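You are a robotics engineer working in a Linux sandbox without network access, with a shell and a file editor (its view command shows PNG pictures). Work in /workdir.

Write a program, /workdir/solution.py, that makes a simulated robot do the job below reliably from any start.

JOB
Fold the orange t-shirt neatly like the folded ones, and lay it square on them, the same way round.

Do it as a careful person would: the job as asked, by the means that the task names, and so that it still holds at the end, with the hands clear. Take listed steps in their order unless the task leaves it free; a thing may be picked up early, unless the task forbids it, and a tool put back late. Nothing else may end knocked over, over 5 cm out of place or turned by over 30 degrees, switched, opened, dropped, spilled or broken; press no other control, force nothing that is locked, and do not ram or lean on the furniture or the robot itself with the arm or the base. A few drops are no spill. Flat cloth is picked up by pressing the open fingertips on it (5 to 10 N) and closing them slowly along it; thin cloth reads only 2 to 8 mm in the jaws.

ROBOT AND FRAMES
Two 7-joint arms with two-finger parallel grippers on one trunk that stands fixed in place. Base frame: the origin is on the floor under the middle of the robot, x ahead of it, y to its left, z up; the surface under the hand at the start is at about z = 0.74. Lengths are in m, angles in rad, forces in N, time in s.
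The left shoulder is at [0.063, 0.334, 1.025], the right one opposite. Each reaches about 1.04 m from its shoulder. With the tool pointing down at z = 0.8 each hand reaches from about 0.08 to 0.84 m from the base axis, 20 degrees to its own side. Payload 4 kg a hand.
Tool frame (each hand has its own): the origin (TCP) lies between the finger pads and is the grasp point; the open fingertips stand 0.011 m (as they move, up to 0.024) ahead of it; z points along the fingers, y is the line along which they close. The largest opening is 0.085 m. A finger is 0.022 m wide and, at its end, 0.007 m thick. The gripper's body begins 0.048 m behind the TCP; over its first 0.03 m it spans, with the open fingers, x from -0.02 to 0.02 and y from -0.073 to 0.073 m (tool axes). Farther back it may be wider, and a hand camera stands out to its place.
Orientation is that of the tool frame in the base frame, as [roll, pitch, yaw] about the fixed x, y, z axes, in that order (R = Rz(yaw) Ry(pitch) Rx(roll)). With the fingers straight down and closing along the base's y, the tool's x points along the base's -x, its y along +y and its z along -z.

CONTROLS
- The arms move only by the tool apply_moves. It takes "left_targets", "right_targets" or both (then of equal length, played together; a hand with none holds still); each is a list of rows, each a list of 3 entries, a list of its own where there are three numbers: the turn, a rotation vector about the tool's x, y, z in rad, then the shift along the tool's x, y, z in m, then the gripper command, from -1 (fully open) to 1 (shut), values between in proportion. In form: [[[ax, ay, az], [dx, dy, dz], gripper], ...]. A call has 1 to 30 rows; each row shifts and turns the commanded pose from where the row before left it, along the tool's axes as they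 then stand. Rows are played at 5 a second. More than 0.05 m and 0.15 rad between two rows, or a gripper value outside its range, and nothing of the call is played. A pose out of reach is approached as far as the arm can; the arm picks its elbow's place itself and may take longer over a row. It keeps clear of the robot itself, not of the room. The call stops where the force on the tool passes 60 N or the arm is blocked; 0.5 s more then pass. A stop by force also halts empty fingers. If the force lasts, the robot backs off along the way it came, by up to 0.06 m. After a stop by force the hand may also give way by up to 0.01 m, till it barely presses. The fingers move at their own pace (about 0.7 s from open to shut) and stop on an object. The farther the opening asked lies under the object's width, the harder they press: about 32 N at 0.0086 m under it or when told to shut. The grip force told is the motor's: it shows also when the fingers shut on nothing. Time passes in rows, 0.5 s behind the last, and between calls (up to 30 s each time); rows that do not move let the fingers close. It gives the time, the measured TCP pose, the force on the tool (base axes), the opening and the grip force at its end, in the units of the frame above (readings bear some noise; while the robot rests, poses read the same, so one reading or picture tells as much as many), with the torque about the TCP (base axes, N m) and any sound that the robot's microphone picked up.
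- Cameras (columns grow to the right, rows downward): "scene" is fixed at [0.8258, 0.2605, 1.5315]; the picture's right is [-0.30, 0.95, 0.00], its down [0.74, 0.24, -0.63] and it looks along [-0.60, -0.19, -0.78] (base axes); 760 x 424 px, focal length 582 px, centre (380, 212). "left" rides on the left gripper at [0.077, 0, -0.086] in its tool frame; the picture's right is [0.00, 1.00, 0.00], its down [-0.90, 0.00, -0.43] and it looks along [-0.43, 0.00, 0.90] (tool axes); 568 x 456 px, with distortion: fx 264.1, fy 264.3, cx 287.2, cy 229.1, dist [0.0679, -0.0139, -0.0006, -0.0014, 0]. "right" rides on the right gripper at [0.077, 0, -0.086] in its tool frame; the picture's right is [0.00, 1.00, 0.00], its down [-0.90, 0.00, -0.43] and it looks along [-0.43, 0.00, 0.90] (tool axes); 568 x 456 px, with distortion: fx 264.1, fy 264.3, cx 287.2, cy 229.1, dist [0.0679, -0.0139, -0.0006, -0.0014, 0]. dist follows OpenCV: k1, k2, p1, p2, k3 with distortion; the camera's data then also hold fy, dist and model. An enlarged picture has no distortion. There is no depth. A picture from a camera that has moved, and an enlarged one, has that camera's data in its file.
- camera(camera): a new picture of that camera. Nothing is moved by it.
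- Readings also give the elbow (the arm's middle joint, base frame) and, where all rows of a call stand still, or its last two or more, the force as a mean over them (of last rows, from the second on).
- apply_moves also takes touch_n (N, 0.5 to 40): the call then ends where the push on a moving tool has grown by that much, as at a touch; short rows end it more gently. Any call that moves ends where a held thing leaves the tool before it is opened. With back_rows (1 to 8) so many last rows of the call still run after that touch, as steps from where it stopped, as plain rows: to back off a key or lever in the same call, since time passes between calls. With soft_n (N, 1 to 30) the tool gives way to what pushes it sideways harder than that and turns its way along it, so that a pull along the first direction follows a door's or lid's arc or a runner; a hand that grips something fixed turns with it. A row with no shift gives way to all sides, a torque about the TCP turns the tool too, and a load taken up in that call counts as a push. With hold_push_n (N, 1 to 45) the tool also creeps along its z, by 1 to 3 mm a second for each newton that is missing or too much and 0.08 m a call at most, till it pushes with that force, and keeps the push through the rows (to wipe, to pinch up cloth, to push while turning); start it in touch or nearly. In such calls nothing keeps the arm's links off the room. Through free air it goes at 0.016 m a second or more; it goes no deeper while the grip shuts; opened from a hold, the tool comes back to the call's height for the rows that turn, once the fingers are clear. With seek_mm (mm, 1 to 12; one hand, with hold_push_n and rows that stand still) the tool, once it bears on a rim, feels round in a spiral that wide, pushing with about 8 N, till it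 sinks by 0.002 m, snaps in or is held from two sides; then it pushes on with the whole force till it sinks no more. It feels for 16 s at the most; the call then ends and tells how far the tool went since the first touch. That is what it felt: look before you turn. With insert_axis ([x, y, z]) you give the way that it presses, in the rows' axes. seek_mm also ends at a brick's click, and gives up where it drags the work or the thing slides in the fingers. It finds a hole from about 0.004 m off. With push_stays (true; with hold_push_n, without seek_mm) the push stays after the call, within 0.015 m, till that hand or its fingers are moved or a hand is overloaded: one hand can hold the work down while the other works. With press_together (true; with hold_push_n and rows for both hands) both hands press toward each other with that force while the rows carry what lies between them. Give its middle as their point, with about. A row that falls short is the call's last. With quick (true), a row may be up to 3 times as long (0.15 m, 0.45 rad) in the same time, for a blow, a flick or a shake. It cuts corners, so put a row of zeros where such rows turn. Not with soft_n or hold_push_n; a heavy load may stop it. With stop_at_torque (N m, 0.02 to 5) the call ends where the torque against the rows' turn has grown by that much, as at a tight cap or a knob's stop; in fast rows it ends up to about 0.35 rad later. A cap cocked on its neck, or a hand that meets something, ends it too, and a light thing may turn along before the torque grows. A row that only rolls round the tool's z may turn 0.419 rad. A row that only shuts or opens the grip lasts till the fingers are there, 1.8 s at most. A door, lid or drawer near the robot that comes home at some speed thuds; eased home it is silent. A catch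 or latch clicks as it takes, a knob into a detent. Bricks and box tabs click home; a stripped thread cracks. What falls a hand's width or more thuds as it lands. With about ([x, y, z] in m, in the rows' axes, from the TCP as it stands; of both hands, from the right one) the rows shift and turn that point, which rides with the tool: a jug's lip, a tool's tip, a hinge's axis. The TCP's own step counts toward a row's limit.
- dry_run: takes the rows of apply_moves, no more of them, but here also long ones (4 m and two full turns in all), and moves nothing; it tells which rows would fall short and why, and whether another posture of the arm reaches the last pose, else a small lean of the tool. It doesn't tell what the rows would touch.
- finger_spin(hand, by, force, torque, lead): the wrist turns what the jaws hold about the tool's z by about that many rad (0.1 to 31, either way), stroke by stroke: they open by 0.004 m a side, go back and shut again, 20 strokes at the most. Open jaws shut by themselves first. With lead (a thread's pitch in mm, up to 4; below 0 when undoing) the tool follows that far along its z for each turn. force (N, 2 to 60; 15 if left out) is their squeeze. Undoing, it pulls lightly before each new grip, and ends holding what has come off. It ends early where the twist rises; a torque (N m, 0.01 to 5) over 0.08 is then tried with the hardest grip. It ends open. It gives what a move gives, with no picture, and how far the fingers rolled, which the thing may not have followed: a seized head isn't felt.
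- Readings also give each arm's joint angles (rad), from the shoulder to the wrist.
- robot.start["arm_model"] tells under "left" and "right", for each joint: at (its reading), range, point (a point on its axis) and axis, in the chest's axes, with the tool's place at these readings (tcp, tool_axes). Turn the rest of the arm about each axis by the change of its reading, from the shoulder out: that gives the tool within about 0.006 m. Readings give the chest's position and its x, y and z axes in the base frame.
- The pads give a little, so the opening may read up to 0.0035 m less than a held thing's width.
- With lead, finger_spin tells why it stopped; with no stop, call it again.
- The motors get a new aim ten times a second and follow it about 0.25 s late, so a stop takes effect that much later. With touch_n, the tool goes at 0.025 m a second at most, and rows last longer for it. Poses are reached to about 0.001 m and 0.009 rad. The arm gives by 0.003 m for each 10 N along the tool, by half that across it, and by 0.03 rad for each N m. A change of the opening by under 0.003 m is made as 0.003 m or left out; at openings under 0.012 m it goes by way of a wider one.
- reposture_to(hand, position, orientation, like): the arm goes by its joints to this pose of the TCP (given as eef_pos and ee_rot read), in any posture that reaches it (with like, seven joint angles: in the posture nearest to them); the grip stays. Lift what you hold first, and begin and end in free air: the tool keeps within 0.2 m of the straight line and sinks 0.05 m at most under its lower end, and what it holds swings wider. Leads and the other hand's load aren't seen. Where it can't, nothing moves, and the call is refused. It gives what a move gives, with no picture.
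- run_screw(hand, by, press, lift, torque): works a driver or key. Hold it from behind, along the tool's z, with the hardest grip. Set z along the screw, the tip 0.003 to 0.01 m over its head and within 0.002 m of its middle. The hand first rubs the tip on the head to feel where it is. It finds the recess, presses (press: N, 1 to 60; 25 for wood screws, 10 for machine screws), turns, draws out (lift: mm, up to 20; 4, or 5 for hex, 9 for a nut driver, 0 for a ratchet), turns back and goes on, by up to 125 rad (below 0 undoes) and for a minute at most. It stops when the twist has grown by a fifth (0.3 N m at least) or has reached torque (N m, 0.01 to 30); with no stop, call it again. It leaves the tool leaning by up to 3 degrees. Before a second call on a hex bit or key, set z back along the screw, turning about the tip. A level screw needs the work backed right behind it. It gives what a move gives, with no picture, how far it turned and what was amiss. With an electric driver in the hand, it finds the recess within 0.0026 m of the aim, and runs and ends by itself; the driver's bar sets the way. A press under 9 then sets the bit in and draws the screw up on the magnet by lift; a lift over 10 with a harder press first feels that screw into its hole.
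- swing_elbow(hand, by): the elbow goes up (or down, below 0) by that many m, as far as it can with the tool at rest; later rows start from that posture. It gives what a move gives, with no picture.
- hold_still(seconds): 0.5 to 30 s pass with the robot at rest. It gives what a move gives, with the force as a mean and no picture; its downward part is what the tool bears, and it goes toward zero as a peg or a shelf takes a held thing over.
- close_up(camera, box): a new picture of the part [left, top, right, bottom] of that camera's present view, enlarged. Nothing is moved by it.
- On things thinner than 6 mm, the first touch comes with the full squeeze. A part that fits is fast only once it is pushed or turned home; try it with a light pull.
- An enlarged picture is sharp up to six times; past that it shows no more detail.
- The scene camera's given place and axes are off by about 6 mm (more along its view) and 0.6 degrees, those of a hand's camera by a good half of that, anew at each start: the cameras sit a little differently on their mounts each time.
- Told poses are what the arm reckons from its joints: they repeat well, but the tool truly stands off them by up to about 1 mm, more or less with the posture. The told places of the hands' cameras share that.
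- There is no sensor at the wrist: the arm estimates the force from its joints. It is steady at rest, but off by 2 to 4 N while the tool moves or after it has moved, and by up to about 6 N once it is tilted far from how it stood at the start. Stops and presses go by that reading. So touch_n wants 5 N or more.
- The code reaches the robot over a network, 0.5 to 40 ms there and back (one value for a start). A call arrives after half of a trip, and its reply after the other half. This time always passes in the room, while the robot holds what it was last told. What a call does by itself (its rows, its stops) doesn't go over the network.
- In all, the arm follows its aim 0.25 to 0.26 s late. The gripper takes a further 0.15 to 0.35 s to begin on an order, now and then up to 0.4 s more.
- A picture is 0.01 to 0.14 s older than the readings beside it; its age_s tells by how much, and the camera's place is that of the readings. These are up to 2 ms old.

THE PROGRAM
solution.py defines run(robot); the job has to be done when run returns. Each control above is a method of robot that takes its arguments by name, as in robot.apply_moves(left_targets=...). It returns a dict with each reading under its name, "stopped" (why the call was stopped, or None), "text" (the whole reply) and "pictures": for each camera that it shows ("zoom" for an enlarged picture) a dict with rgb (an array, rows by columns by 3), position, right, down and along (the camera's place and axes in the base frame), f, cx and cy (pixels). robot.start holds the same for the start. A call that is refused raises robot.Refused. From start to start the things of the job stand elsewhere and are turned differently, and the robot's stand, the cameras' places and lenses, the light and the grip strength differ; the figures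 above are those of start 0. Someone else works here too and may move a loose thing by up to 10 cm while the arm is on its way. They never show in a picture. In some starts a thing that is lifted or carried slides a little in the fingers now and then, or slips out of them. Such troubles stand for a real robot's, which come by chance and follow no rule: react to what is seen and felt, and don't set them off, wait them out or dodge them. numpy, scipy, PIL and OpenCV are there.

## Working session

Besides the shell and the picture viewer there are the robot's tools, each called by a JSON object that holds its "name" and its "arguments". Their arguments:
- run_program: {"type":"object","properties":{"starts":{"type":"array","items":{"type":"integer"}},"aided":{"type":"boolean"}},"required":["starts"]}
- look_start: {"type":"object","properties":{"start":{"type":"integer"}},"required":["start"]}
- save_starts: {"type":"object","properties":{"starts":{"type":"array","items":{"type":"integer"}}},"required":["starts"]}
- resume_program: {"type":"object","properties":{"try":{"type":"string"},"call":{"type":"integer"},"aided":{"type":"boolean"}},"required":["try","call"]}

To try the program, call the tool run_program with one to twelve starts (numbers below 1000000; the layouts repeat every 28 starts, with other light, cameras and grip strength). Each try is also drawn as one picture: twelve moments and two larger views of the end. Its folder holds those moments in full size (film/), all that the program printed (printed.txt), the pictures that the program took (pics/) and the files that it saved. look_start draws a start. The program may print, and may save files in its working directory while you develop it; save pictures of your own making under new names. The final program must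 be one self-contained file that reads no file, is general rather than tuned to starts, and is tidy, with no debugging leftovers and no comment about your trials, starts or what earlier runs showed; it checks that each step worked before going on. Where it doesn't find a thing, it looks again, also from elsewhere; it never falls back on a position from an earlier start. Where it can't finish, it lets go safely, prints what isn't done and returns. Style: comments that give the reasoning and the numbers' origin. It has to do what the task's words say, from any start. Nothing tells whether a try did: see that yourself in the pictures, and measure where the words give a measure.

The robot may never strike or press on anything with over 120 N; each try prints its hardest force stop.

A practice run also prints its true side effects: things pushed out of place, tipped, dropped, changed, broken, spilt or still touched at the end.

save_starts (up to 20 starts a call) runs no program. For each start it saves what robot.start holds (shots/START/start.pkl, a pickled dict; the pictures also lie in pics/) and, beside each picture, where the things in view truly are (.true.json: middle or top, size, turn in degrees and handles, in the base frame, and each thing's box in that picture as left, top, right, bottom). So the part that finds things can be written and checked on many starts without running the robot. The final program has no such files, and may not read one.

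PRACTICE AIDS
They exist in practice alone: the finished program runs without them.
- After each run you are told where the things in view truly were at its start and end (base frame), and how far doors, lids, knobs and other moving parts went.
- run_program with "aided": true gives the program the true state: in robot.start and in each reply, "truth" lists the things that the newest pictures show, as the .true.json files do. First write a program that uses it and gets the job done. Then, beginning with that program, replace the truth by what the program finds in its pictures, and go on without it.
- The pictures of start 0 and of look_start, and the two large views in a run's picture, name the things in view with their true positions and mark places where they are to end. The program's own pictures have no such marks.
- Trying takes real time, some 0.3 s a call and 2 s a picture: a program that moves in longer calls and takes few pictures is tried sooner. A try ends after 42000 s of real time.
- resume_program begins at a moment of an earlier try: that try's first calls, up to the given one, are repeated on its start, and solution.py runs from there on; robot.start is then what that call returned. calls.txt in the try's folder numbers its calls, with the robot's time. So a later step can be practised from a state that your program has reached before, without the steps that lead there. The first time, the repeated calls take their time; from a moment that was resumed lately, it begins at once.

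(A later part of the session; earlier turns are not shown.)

View /workdir/v/p.jpg

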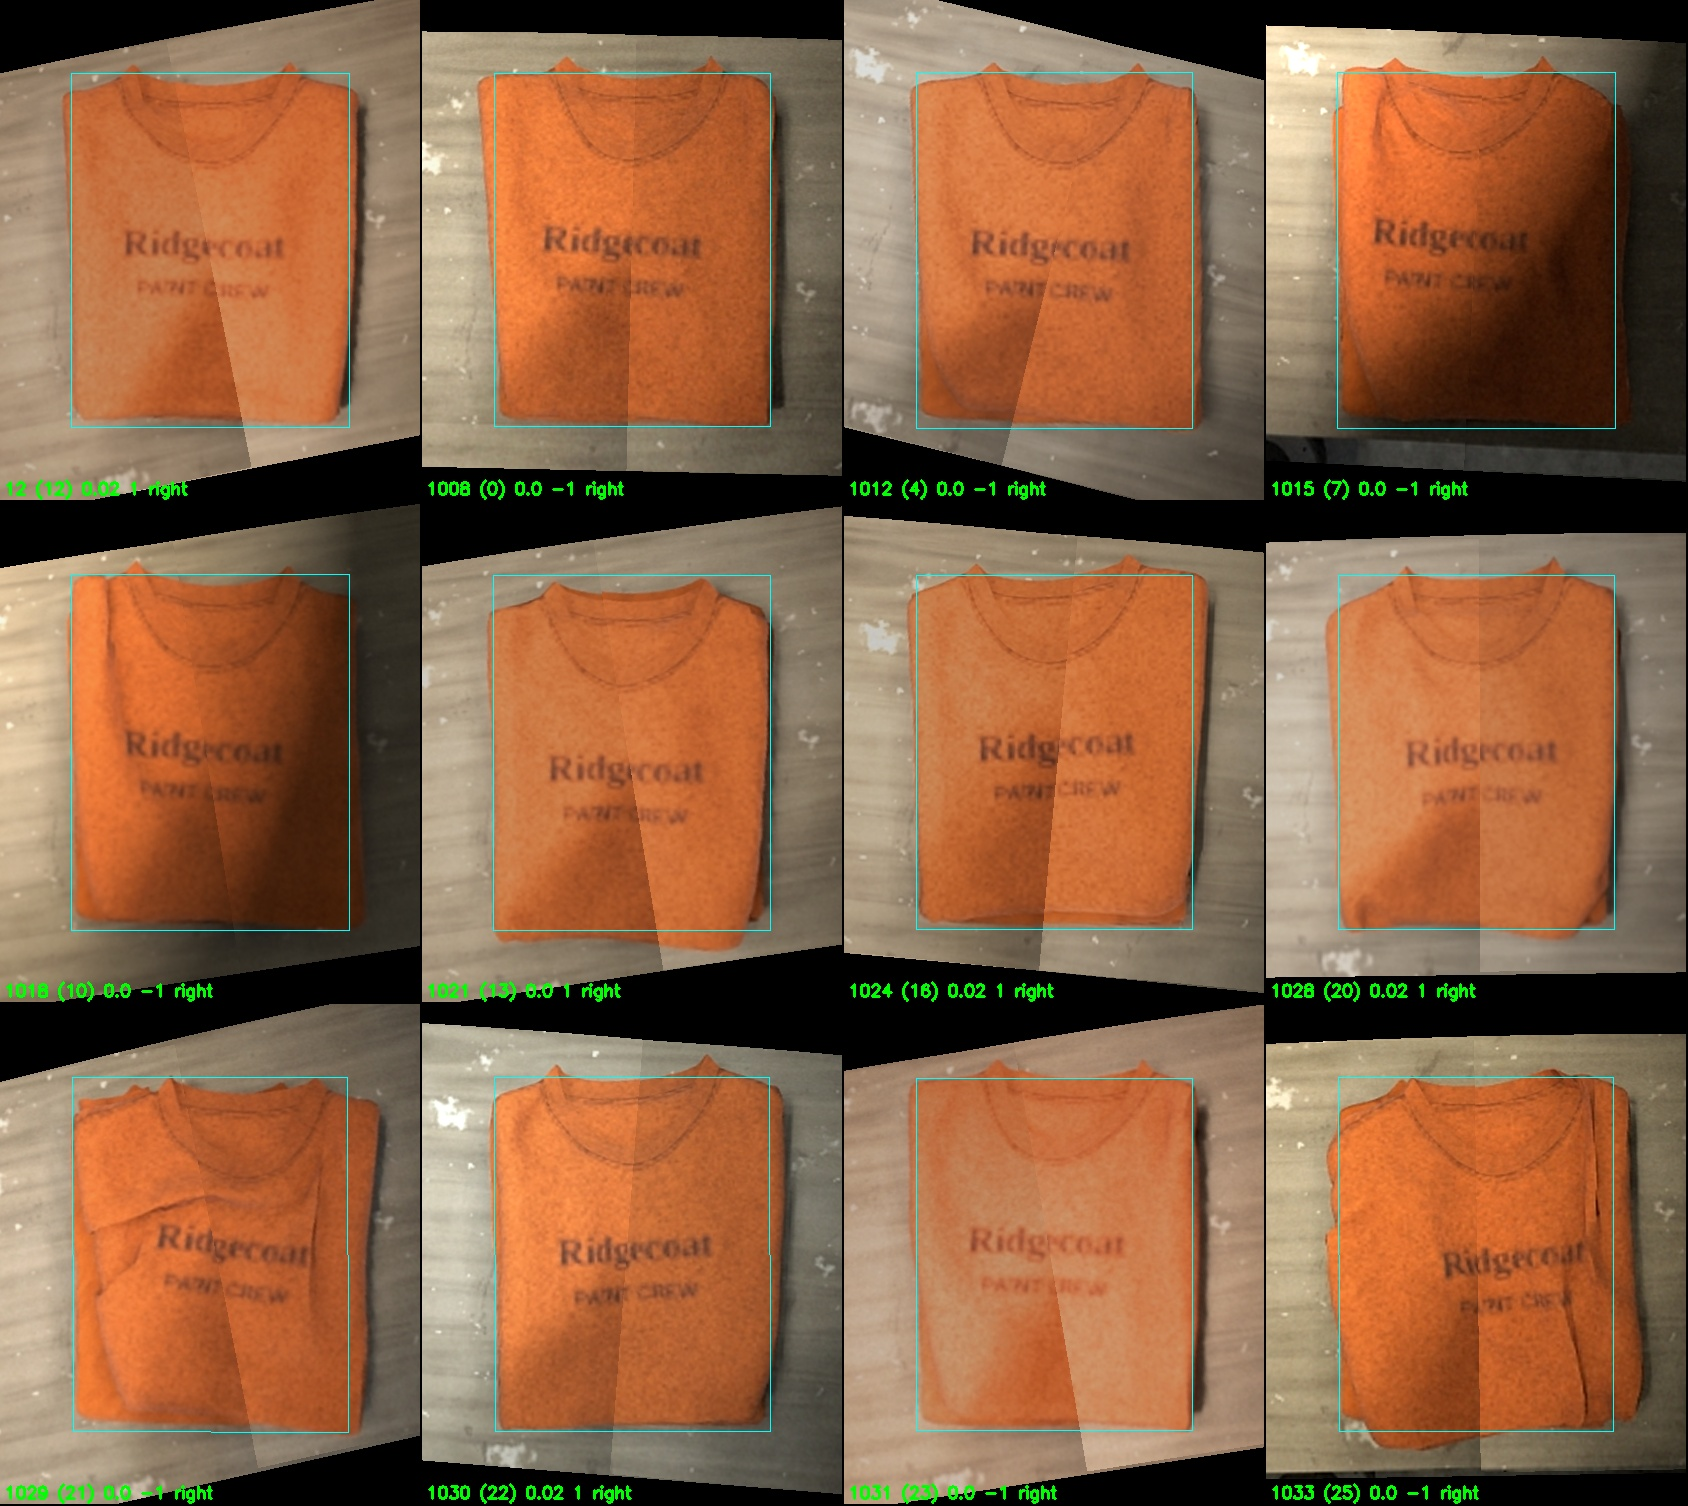

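```bash
cd /workdir && ls runs | tail -15 && wc -l dev/src/*.py && cat dev/src/a_head.py && cat dev/build.sh
```

```text
031_start22
031_start25
031_start26
035_start1008
035_start1012
035_start1015
035_start1018
035_start1021
035_start1024
035_start1028
035_start1029
035_start1030
035_start1031
035_start1033
035_start12
   69 dev/src/a_head.py
  208 dev/src/b_arms.py
  241 dev/src/c_see.py
  524 dev/src/d_job.py
 1042 total
"""Fold the orange t-shirt like those on the pile and lay it on them.

The cloth is too soft to be flipped over by an edge, and a pinch takes only its top sheets,
so every step lets gravity do the shaping:
 1. Hang the heap by its two outermost tips, the sleeves, and lay it out to bare the hem.
 2. Hang it by the hem corners and lay it flat, print up, collar away from the robot.
 3. Lift it where it is to fold across, and lay it down doubled, with its lower half underneath.
 4. Lift it by its left fold line, so that the left flap hangs behind the body, and lower it
    onto the pile in a zigzag: the right flap goes down first, then the body over both flaps.
All places come from the hand cameras, whose pictures are projected onto the table's plane.
Lengths are in m; angles in degrees, except in the rows sent to the robot.
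"""
from itertools import product

import cv2
import numpy as np
from scipy import ndimage
from scipy.spatial.distance import cdist
from scipy.spatial.transform import Rotation

HANDS = ("left", "right")
SIDE = {"left": 1, "right": -1}
UP = np.array([0.0, 0.0, 1.0])

# From the robot's description.
TABLE = 0.74
FULL_OPENING = 0.085
TIP_AHEAD, TIP_HALF_WIDTH = 0.024, 0.011            # the shut fingertips, from the TCP
CAMERA_PLACE = np.array([0.077, 0.0, -0.086])       # tool frame
CAMERA_TILT = 25.5                                  # its view is turned so far from the fingers
SHOULDER = {"left": np.array([0.063, 0.334, 1.025]), "right": np.array([0.063, -0.334, 1.025])}
POST = np.array([-0.04, 0.0])                       # the trunk's upright, as the scene camera shows it
UPPER_ARM, FOREARM, WRIST_TO_TCP = 0.421, 0.314, 0.311      # distances in its arm model
EASY_SPAN = UPPER_ARM + FOREARM - 0.03              # shoulder to wrist, with the elbow still bent
# Corners of the gripper's body and of a 9 cm wide camera housing, in the tool frame.
HAND_CORNERS = np.array([[x, side * y, z] for side in (-1, 1) for x, y, z in
                         ((0.02, 0.073, -0.048), (-0.02, 0.073, -0.048), (0.095, 0.045, -0.07))])


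class Trouble(Exception):
    """A step did not work; the text says what was seen or felt."""


def unit(vector):
    return vector / np.linalg.norm(vector, axis=-1, keepdims=True)


def direction(azimuth):
    return np.stack([np.cos(np.radians(azimuth)), np.sin(np.radians(azimuth))], -1)


def azimuth_of(vector):
    return float(np.degrees(np.arctan2(vector[1], vector[0])))


class Frame:
    """Axes on the table: `ahead` points the way of the collar, `left` across it."""

    def __init__(self, origin, heading):
        self.origin, self.heading = np.asarray(origin, float), float(heading)
        self.ahead, self.left = direction(heading), direction(heading + 90)

    def point(self, ahead, left):
        return self.origin + np.multiply.outer(ahead, self.ahead) + np.multiply.outer(left, self.left)

    def local(self, points):
        offset = np.asarray(points) - self.origin
        return offset @ self.ahead, offset @ self.left

#!/bin/bash
cd /workdir; cat dev/src/[a-z]_*.py > dev/final.py; cat dev/final.py dev/hooks.py dev/devrun.py ${1:-dev/var.py} > solution.py
```

```bash
cd /workdir && cat dev/src/b_arms.py
```

```text
# ---------------------------------------------------------------- poses that the arms can reach
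# A pose is (position, turn), the turn as a matrix. These functions also take stacks of poses.

def rotation(axis, angle):
    return Rotation.from_rotvec(np.asarray(angle)[..., None] * axis, degrees=True).as_matrix()


def tilt(lean, toward):
    """The turn that swings downward fingers by `lean` toward an azimuth."""
    return rotation(np.insert(direction(toward - 90), 2, 0, -1), lean)


def tool(yaw, lean=0.0):
    """Fingers down, camera on the side of azimuth `yaw`; they close across that azimuth.
    A lean toward the camera's side keeps both fingertips level."""
    return tilt(lean, yaw) @ rotation(UP, yaw) @ np.diag([1.0, -1.0, -1.0])


def bearing(hand, point):
    return azimuth_of(np.asarray(point)[:2] - SHOULDER[hand][:2])


def tip_pose(xy, z, turn):
    """The TCP pose that puts the lowest corner of the fingertips at (xy, z)."""
    width, fingers = turn[..., 0], turn[..., 2]
    tip = TIP_AHEAD * fingers - TIP_HALF_WIDTH * np.clip(width[..., 2:] / 0.25, -1, 1) * width
    tip[..., 2] = TIP_AHEAD * fingers[..., 2] - TIP_HALF_WIDTH * abs(width[..., 2])
    return np.insert(np.asarray(xy, float), 2, z, -1) - tip, turn


def arm_joints(hand, position, turn):
    """Shoulder, elbow and wrist at a TCP pose, with the elbow up."""
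    shoulder, wrist = SHOULDER[hand], position - WRIST_TO_TCP * turn[..., 2]
    span, along = np.linalg.norm(wrist - shoulder, axis=-1, keepdims=True), unit(wrist - shoulder)
    cosine = np.minimum(1.0, (UPPER_ARM ** 2 + span ** 2 - FOREARM ** 2) / (2 * UPPER_ARM * span))
    raised = np.sqrt(1 - cosine ** 2) * unit(UP - along[..., 2:] * along + 1e-9)
    return np.broadcast_arrays(shoulder, shoulder + UPPER_ARM * (cosine * along + raised), wrist)


def arm_points(hand, position, turn):
    """Points along an arm, from the foot of its column to the gripper's body and on toward the
    camera, which needs 0.03 less room than a link."""
    joints, camera = arm_joints(hand, position, turn), position + turn @ (CAMERA_PLACE - [0.03, 0, 0])
    chain = np.array([joints[0] - 0.25 * UP, *joints, position - 0.1 * turn[..., 2], camera])
    return np.concatenate(np.linspace(chain[:-1], chain[1:], 8))


def strain(hand, position, turn, other=None):
    """How far a pose lies outside the arm's easy range; 0 inside it. The wrist can be 0.245 to
    0.735 from the shoulder and bend by 2.04 rad; near those limits rows fall short. Links are
    0.09 thick, so their axes keep 0.15 from the post and 0.125 from `other`, the other arm's points."""
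    shoulder, elbow, wrist = arm_joints(hand, position, turn)
    span = np.linalg.norm(wrist - shoulder, axis=-1)
    bend = np.arccos(np.clip((unit(wrist - elbow) * turn[..., 2]).sum(-1), -1, 1))
    points = arm_points(hand, position, turn)
    excess = [0 * span, span - EASY_SPAN, 0.28 - span, 0.2 * (bend - 1.85),
              0.15 - np.linalg.norm(points[..., :2] - POST, axis=-1).min(0)]
    if other is not None:
        excess.append(0.125 - cdist(other, points.reshape(-1, 3)).min(0).reshape(points.shape[:-1]).min(0))
    return np.max(excess, 0)


def carry_pose(hand, xy, z, turn, floor=TABLE, other=None, toward=None):
    """Fingertips at (xy, z), leaning from `turn` no more than the reach asks for: toward the azimuth
    given, or away from the shoulder. The hand is raised where its body or camera would come within
    10 mm of the floor."""
    toward = np.clip(bearing(hand, xy), -70, 70) if toward is None else toward
    positions, turns = tip_pose(xy, z, tilt(sorted(range(-30, 91, 2), key=abs), toward) @ turn)
    positions[:, 2] = np.maximum(positions[:, 2], floor + 0.01 - (turns[:, 2] @ HAND_CORNERS.T).min(1))
    first = np.argmin(strain(hand, positions, turns, other))
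    return positions[first], turns[first]


def hover_pose(hand, xy, z, turn, other=None):
    """Fingertips at height z over xy, or drawn back toward the shoulder till the arm is at ease."""
    positions, _ = tip_pose(xy - np.arange(0, 0.3, 0.02)[:, None] * direction(bearing(hand, xy)), z, turn)
    return positions[np.argmin(strain(hand, positions, turn, other))], turn


class Grasp:
    """How a hand pinches at a place on the table: with the yaw asked for, or as near it as the reach
    and `other`, the other arm's points, allow."""

    def __init__(self, hand, xy, yaw, other=None):
        self.xy = np.asarray(xy, float)
        # Leaning back by more than 18 degrees brings the camera down to the table. Half a turn
        # closes the same way, so it costs little; the last joint allows 150 degrees each way.
        awkward, change, lean = np.transpose(sorted(
            (((change + 90) % 180 - 90) ** 2 + 0.1 * change ** 2 + 0.5 * lean ** 2, change, lean)
            for change in range(-180, 180, 6) for lean in range(-18, 61, 3)
            if abs(yaw + change - bearing(hand, xy)) < 150))
        turns = tool(yaw + change, lean)
        excess = strain(hand, *tip_pose(xy, TABLE + (0.03 if other is None else 0.06), turns), other)
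        first = np.argmin(excess)
        self.excess, self.yaw, self.lean, self.turn = excess[first], yaw + change[first], lean[first], turns[first]
        self.cost = self.excess + 2e-5 * awkward[first]     # 30 degrees of yaw weigh as 0.02 of strain

    def pose(self, height, shift=0.0):
        """`height` over the place, and `shift` along the fingers' width."""
        return tip_pose(self.xy + shift * direction(self.yaw), TABLE + height, self.turn)


def view_pose(hand, target):
    """A pose whose camera looks at `target` from 0.56 over the table, as steeply as the reach allows.
    The middle of the picture's clear part lies 16.5 degrees above the camera's axis."""
    above, easy = np.array([*target, TABLE + 0.56]), SHOULDER[hand] + [0.35, 0, 0.2]
    for share in np.linspace(0, 1, 21):
        eye = above + share * (easy - above)
        turn = tool(0, CAMERA_TILT - 16.5 + np.degrees(np.arctan2(target[0] - eye[0], eye[2] - TABLE)))
        if strain(hand, eye - turn @ CAMERA_PLACE, turn) == 0:
            break
    return eye - turn @ CAMERA_PLACE, turn


# ---------------------------------------------------------------- moving

class Arms:
    """Plays paths given in the base frame. A stop on a path maps each moving hand to
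    (position, turn) or (position, turn, opening)."""

    ROW_SHIFT, ROW_TURN = 0.045, 0.135      # a tenth under what a row may do

    def __init__(self, robot):
        self.robot, self.reading = robot, robot.start
        self.aim = {hand: (*self.measured(hand), FULL_OPENING) for hand in HANDS}

    def measured(self, hand):
        return (np.array(self.reading[hand + "_eef_pos"], float),
                Rotation.from_euler("xyz", self.reading[hand + "_ee_rot"]).as_matrix())

    def miss(self, stop):
        """The largest distance of a hand from a stop, a radian counting as 0.15 m."""
        gaps = []
        for hand, pose in stop.items():
            position, turn = self.measured(hand)
            gaps += [np.linalg.norm(pose[0] - position), 0.15 * Rotation.from_matrix(turn.T @ pose[1]).magnitude()]
        return max(gaps)

    def holds(self, hand):
        """Shut on nothing the jaws read 0; one sheet of this cloth reads about 2 mm."""
        return self.aim[hand][2] == 0 and self.reading[hand + "_gripper_width"] > 0.0008

    def track(self, stops, step):
        """The stops with as many poses between them as the rows' limits need."""
        last = {hand: self.aim[hand] for hand in stops[0]}
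        poses = []
        for stop in stops:
            goal = {hand: (*stop[hand], last[hand][2])[:3] for hand in last}
            turns = {hand: Rotation.from_matrix(last[hand][1].T @ goal[hand][1]).as_rotvec() for hand in last}
            count = int(max(max(np.linalg.norm(goal[hand][0] - last[hand][0]) / step,
                                np.linalg.norm(turns[hand]) / self.ROW_TURN) for hand in last)) + 1
            for share in np.arange(1, count + 1) / count:
                poses.append({hand: ((1 - share) * position + share * goal[hand][0],
                                     turn @ Rotation.from_rotvec(share * turns[hand]).as_matrix(),
                                     (1 - share) * opening + share * goal[hand][2])
                              for hand, (position, turn, opening) in last.items()})
            last = goal
        return poses

    def go(self, *stops, step=ROW_SHIFT):
        """Play a path in calls of 30 rows. A row that falls short ends its call, and the robot then
        counts from where the hand is; so each call is reckoned from the measured poses."""
        poses, shortfalls = self.track(stops, step), 0
        while poses:
            part, targets = poses[:30], {}
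            for hand in part[0]:
                chain = [self.aim[hand]] + [pose[hand] for pose in part]
                targets[hand + "_targets"] = [
                    [Rotation.from_matrix(turn.T @ goal_turn).as_rotvec().tolist(), (turn.T @ (goal - position)).tolist(),
                     float(np.clip(1 - 2 * opening / FULL_OPENING, -1, 1))]
                    for (position, turn, _), (goal, goal_turn, opening) in zip(chain, chain[1:])]
            self.reading = self.robot.apply_moves(**targets, quick=step > self.ROW_SHIFT)
            short = bool(self.reading["stopped"]) or self.miss(part[-1]) > 0.012
            row = int(np.argmin([self.miss(pose) for pose in part])) if short else len(part) - 1
            for hand in part[0]:
                self.aim[hand] = (*self.measured(hand), part[row][hand][2])
            shortfalls += short
            if self.reading["stopped"] or shortfalls > 5:
                raise Trouble(self.reading["stopped"] or "the arms cannot follow the path")
            rest = poses[row + 1 + short:]      # without the row that could not be reached
            poses = self.track(rest, step) if rest else []

    def unwind(self, hand, position, turn):
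        """Rows let the elbow and wrist wind up over time, while `strain` reckons with the elbow up.
        So an arm that has left its plain posture, or has far to turn, goes to the pose by its joints."""
        joints = self.reading[hand + "_joint angles"]
        swing = Rotation.from_matrix(self.aim[hand][1].T @ turn).magnitude()
        if -0.7 < joints[2] < 0.3 and abs(joints[4]) < 1.2 and swing < 2.2:     # above 0 the elbow turns inward
            return
        toward = bearing(hand, position)
        first, last = -SIDE[hand] * np.radians([toward, (azimuth_of(turn[:, 0]) - toward + 180) % 360 - 180])
        try:
            self.reading = self.robot.reposture_to(
                hand=hand, position=position.tolist(), orientation=Rotation.from_matrix(turn).as_euler("xyz").tolist(),
                like=[first, 0.4, 0.0, 1.4, 0.0, 1.3, last])
            self.aim[hand] = (*self.measured(hand), self.aim[hand][2])
        except self.robot.Refused:
            pass                        # it stays as it is, and rows take it on from there

    def travel(self, hand, position, turn, opening=FULL_OPENING):
        """Take an empty hand through free air."""
        self.unwind(hand, position, turn)
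        self.go({hand: (position, turn, opening)})

    def picture(self, hand):
        return self.robot.camera(camera=hand)["pictures"][hand]
```

```bash
cd /workdir && cat dev/src/c_see.py
```

```text
# ---------------------------------------------------------------- the table from above

CELL = 0.002                                        # about one pixel from 0.55 m
GRID = np.stack(np.meshgrid(np.arange(0.10, 1.30, CELL), np.arange(-0.80, 1.00, CELL), indexing="ij"), -1)
CLOTH = TABLE + 0.003                               # the height of flat cloth's outline


def project(picture, xy, z):
    """The pixels at which a hand camera shows the points (xy, z), and how finely it shows them:
    0 outside the picture and in its lower part, where the fingers are."""
    offset = np.concatenate([xy, np.full_like(xy[..., :1], z)], -1) - np.asarray(picture["position"])
    depth = np.maximum(offset @ np.asarray(picture["along"]), 1e-3)
    x, y = (np.clip(offset @ np.asarray(picture[axis]) / depth, -1.3, 1.3) for axis in ("right", "down"))
    k1, k2, p1, p2, k3 = picture.get("dist", np.zeros(5))
    r2 = x * x + y * y
    radial = 1 + r2 * (k1 + r2 * (k2 + r2 * k3))
    # OpenCV counts from the middle of the first pixel, the camera's data from its corner.
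    u = picture["f"] * (x * radial + 2 * p1 * x * y + p2 * (r2 + 2 * x * x)) + picture["cx"] - 0.5
    v = picture.get("fy", picture["f"]) * (y * radial + p1 * (r2 + 2 * y * y) + 2 * p2 * x * y) + picture["cy"] - 0.5
    rows, columns = picture["rgb"].shape[:2]
    clear = (y < 0.12) & (u > 2) & (u < columns - 3) & (v > 2) & (v < rows - 3)
    return u.astype(np.float32), v.astype(np.float32), clear / (offset * offset).sum(-1)


def shades(picture):
    """Per pixel: orangeness, which is 0 half-way between table and cloth, and log brightness."""
    rgb = cv2.GaussianBlur(picture["rgb"].astype(np.float32), (0, 0), 0.8) + 4
    red, green, blue = np.moveaxis(rgb, -1, 0)
    # log(red / green) hardly changes from light to shadow: about 0.1 on the wood, 0.65 on the cloth.
    # On the cloth log(green / blue) is about as large; yellow and brown things have four times that.
    redness, warmth = np.log(red / green), np.log(red / blue)
    redness[warmth - redness > np.maximum(2.2 * redness, 0.6)] = 0.1
    lit = redness[red > 60]
    wood, cloth = np.median(np.append(lit[lit < 0.3], 0.1)), np.median(np.append(lit[lit >= 0.38], 0.65))
    # In a lamp's glare red is at the top of its range, and the cloth pales as green rises. It still
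    # lacks blue: log(red / blue) stays near 1.9 log(265 / green), and at least 0.2 over bright wood's.
    bright_wood = np.median(np.append(warmth[(green > 150) & (green < 225) & (redness < 0.2)], 0.45))
    pale_cloth = np.maximum(1.9 * np.log(265 / green), bright_wood + 0.2)
    in_glare = (red > 220) & (green > 150) & (warmth > (bright_wood + pale_cloth) / 2)
    redness[in_glare] = cloth
    return np.dstack([redness - (wood + cloth) / 2, np.log(rgb.mean(-1))]).astype(np.float32)


def polygon_mask(points):
    mask = np.zeros(GRID.shape[:2], np.uint8)
    cells = np.round((np.asarray(points) - GRID[0, 0]) / CELL).astype(np.int32)
    cv2.fillConvexPoly(mask, cv2.convexHull(cells[:, ::-1].copy()), 1)
    return mask > 0


def sample(image, points):
    """A map's values at points on the table."""
    cells = (np.asarray(points) - GRID[0, 0]) / CELL
    return ndimage.map_coordinates(image.astype(np.float32), np.moveaxis(cells, -1, 0), order=1)


class TopView:
    """Pictures put together on the plane at height z. With a pile given, it and what it hides
    count as unseen, since it has the shirt's colour."""

    def __init__(self, pictures, z=CLOTH, pile=None):
        finest = np.zeros(GRID.shape[:2])
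        values = np.zeros((*finest.shape, 2), np.float32)
        for picture in pictures:
            u, v, fineness = project(picture, GRID, z)
            if pile:
                fineness[polygon_mask(pile.silhouette(np.asarray(picture["position"]), z))] = 0
            finer = fineness > finest
            values[finer] = cv2.remap(shades(picture), u, v, cv2.INTER_LINEAR)[finer]
            finest[finer] = fineness[finer]
        self.seen, self.brightness = finest > 0, values[..., 1]
        # Closing bridges the dark creases, opening drops specks of noise.
        orange = (self.seen & (values[..., 0] > 0)).astype(np.uint8)
        orange = cv2.morphologyEx(orange, cv2.MORPH_CLOSE, np.ones((3, 3), np.uint8))
        self.orange = ndimage.binary_fill_holes(cv2.morphologyEx(orange, cv2.MORPH_OPEN, np.ones((3, 3), np.uint8)))

    def patches(self):
        """The masks of the orange things of 0.02 m2 or more (a fifth of a folded shirt), largest first."""
        labels, count = ndimage.label(self.orange)
        areas = np.bincount(labels.ravel(), minlength=count + 1) * CELL ** 2
        return [labels == label for label in np.argsort(-areas) if label and areas[label] > 0.02]

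    def cut_off(self, mask):
        """How much of a patch's outline, in m, borders on what was not seen."""
        return CELL * np.count_nonzero(ndimage.binary_dilation(mask) & ~self.seen)

    def edge(self, mask, points, way):
        """How far from each point a patch ends along `way`; nan where that end was not seen."""
        steps = np.arange(-0.9, 0.9, CELL / 2)
        inside = sample(mask, points[:, None] + steps[:, None] * way) > 0.5
        ends = steps[len(steps) - 1 - np.argmax(inside[:, ::-1], 1)] + CELL / 4
        visible = sample(self.seen, points + (ends[:, None] + 0.005) * way) > 0.99
        return np.where(inside.any(1) & visible, ends, np.nan)


def contour_of(mask):
    """A patch's outline as cells (column, row)."""
    return max(cv2.findContours(mask.astype(np.uint8), cv2.RETR_EXTERNAL, cv2.CHAIN_APPROX_NONE)[0], key=len)


def places(cells):
    return np.asarray(cells, float).reshape(-1, 2)[:, ::-1] * CELL + GRID[0, 0]


def box_of(mask):
    """The smallest rectangle round a patch: its frame (along the longer side, facing away from
    the robot), its length and width, and the share of it that the patch fills."""
    corners = places(cv2.boxPoints(cv2.minAreaRect(contour_of(mask))))
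    short, long = sorted((corners[1] - corners[0], corners[2] - corners[1]), key=np.linalg.norm)
    length, width = np.linalg.norm(long), np.linalg.norm(short)
    frame = Frame(corners.mean(0), (azimuth_of(long) + 90) % 180 - 90)
    return frame, length, width, mask.sum() * CELL ** 2 / (length * width)


def find_collar(mask, heading):
    """The middle of the line between the collar's two tips, or None. The neckline makes a bay
    in the outline, about 0.14 wide and 0.02 deep, that opens toward `heading`."""
    outline = contour_of(mask)
    hull = np.sort(cv2.convexHull(outline, returnPoints=False).ravel())
    outline, centre = places(outline), GRID[mask].mean(0)
    best, collar = 0.0005, None         # m2; a third of the bay's area
    for first, last in zip(hull, np.append(hull[1:], hull[0] + len(outline))):
        shore = outline[np.arange(first, last + 1) % len(outline)]
        width = np.linalg.norm(shore[-1] - shore[0])
        if not 0.08 < width < 0.20:
            continue
        along = (shore[-1] - shore[0]) / width
        outward = np.array([along[1], -along[0]])
        outward *= np.sign(outward @ (shore[0] - centre))
        offset, depth = (shore - shore[0]) @ along, (shore[0] - shore) @ outward
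        areas = depth * np.gradient(offset)
        if outward @ direction(heading) > 0.9 and areas.sum() > best:
            best, collar = areas.sum(), shore[0] + along * (areas @ offset) / areas.sum()
    return collar


def find_table(pictures, things):
    """The x of the table's near and far edge: the first clear steps in brightness or colour
    before and behind the things on it. Grain and shadows stay under 0.15, the edges are over 0.5."""
    (near, right), (far, left) = things.min(0), things.max(0)
    band, x = GRID[:, (GRID[0, :, 1] > right - 0.05) & (GRID[0, :, 1] < left + 0.15)], GRID[:, 0, 0]
    changes = []
    for picture in pictures:
        u, v, fineness = project(picture, band, TABLE)
        values = cv2.remap(shades(picture), u, v, cv2.INTER_LINEAR)
        bare = ndimage.binary_erosion((fineness > 0) & (values[..., 0] < 0), iterations=4)
        changes.append(np.ma.array(np.roll(values, -3, 0) - np.roll(values, 3, 0), mask=np.dstack([~bare] * 2)))
    changes = np.ma.concatenate(changes, 1)
    seen = changes[..., 0].count(1) >= 40
    step = seen * np.linalg.norm(np.ma.median(changes, 1).filled(0) * [4, 1], axis=1)
    edges = x[(step > 0.28) & (step == ndimage.maximum_filter1d(step, 9))]
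    before, behind = edges[(edges < near + 0.005) & (edges > near - 0.15)], edges[edges > far + 0.1]
    return (before[-1] if len(before) else near), (behind[0] if len(behind) else x[seen][-1])


class Pile(Frame):
    """The folded shirts: a frame at their middle, their size and the height of their top."""

    def __init__(self, origin, heading, length, width, top):
        super().__init__(origin, heading)
        self.length, self.width, self.top = length, width, top

    def corners(self, margin=0.0):
        return self.point(np.array([1, 1, -1, -1]) * (self.length / 2 + margin),
                          np.array([1, -1, -1, 1]) * (self.width / 2 + margin))

    def covers(self, xy, margin):
        ahead, left = self.local(xy)
        return abs(ahead) < self.length / 2 + margin and abs(left) < self.width / 2 + margin

    def silhouette(self, eye, z):
        """Points round what the pile covers of the plane at height z, seen from `eye`."""
        corners = self.corners(0.015)
        return np.vstack([corners, eye[:2] + (corners - eye[:2]) * (eye[2] - z) / (eye[2] - self.top)])


def height_of(pictures, frame, ahead=(-0.12, 0.16), left=(-0.10, 0.10)):
    """The height at which two pictures of one camera agree best on a part of the cloth."""
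    patch = frame.point(*np.meshgrid(np.arange(*ahead, CELL), np.arange(*left, CELL), indexing="ij"))
    images = [shades(picture)[..., 1].copy() for picture in pictures]
    heights, scores = np.arange(TABLE + 0.005, TABLE + 0.12, 0.001), []
    for z in heights:
        views = [cv2.remap(image, *project(picture, patch, z)[:2], cv2.INTER_LINEAR) for picture, image in zip(pictures, images)]
        # The hand's shadow moves with it, so only fine detail counts.
        details = [(view - cv2.GaussianBlur(view, (0, 0), 4)).ravel() for view in views]
        scores.append(np.corrcoef(details)[0, 1])
    return float(heights[np.argmax(scores)])


def measure_pile(pictures, rough):
    """The pile in two pictures from above it, or None where they don't show all of it."""
    top = height_of(pictures, rough)
    view = TopView(pictures, top)
    masks = [mask for mask in view.patches() if sample(mask, rough.origin[None])[0] > 0.5]
    if not masks or view.cut_off(masks[0]) > 0.02:
        return None
    frame, _, _, filled = box_of(masks[0])
    if filled < 0.85:
        return None
    for heading in (frame.heading, frame.heading + 180):
        collar = find_collar(masks[0], heading)
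        if collar is not None:
            frame = Frame(frame.origin, heading)
            along, across = frame.point(np.linspace(-0.12, 0.10, 23), 0), frame.point(0, np.linspace(-0.1, 0.1, 21))
            left, right = (np.nanmedian(view.edge(masks[0], along, way)) for way in (frame.left, -frame.left))
            front, back = frame.local(collar)[0], np.nanmedian(view.edge(masks[0], across, -frame.ahead))
            return Pile(frame.point((front - back) / 2, (left - right) / 2), heading, front + back, left + right, top)
    return None


def near_right_corner(pictures, pile):
    """The frame at that corner of the pile, along its right edge; or None. The shirt never covers it."""
    view, expected = TopView(pictures, pile.top), polygon_mask(pile.corners())
    mask = max(view.patches(), key=lambda mask: (mask & expected).sum(), default=view.orange)
    ahead = np.arange(-0.12, 0.10, 0.01)
    side = straight_line(ahead, -view.edge(mask, pile.point(ahead, 0), -pile.left))
    if not side:
        return None
    edge = Frame(pile.point(0, side[1]), pile.heading + np.degrees(np.arctan(side[0])))
    back = view.edge(mask, edge.point(0, np.arange(0.03, 0.12, 0.01)), -edge.ahead)
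    return None if np.isnan(back).all() else Frame(edge.point(-np.nanmedian(back), 0), edge.heading)


def outermost(mask, way, inset):
    """The place farthest along `way` that is at least `inset` inside a patch."""
    inner = GRID[ndimage.distance_transform_edt(mask) * CELL >= inset]
    if not len(inner):
        raise Trouble("no part of the shirt lies in reach")
    return inner[np.argmax(inner @ way)]


def straight_line(positions, values):
    """(slope, offset) of a line through the values that were seen, deaf to a few strays; or None."""
    positions, values = positions[np.isfinite(values)], values[np.isfinite(values)]
    if len(values) < 6:
        return None
    first, second = np.triu_indices(len(values), 1)
    slope = np.median((values[second] - values[first]) / (positions[second] - positions[first]))
    return slope, np.median(values - slope * positions)
```

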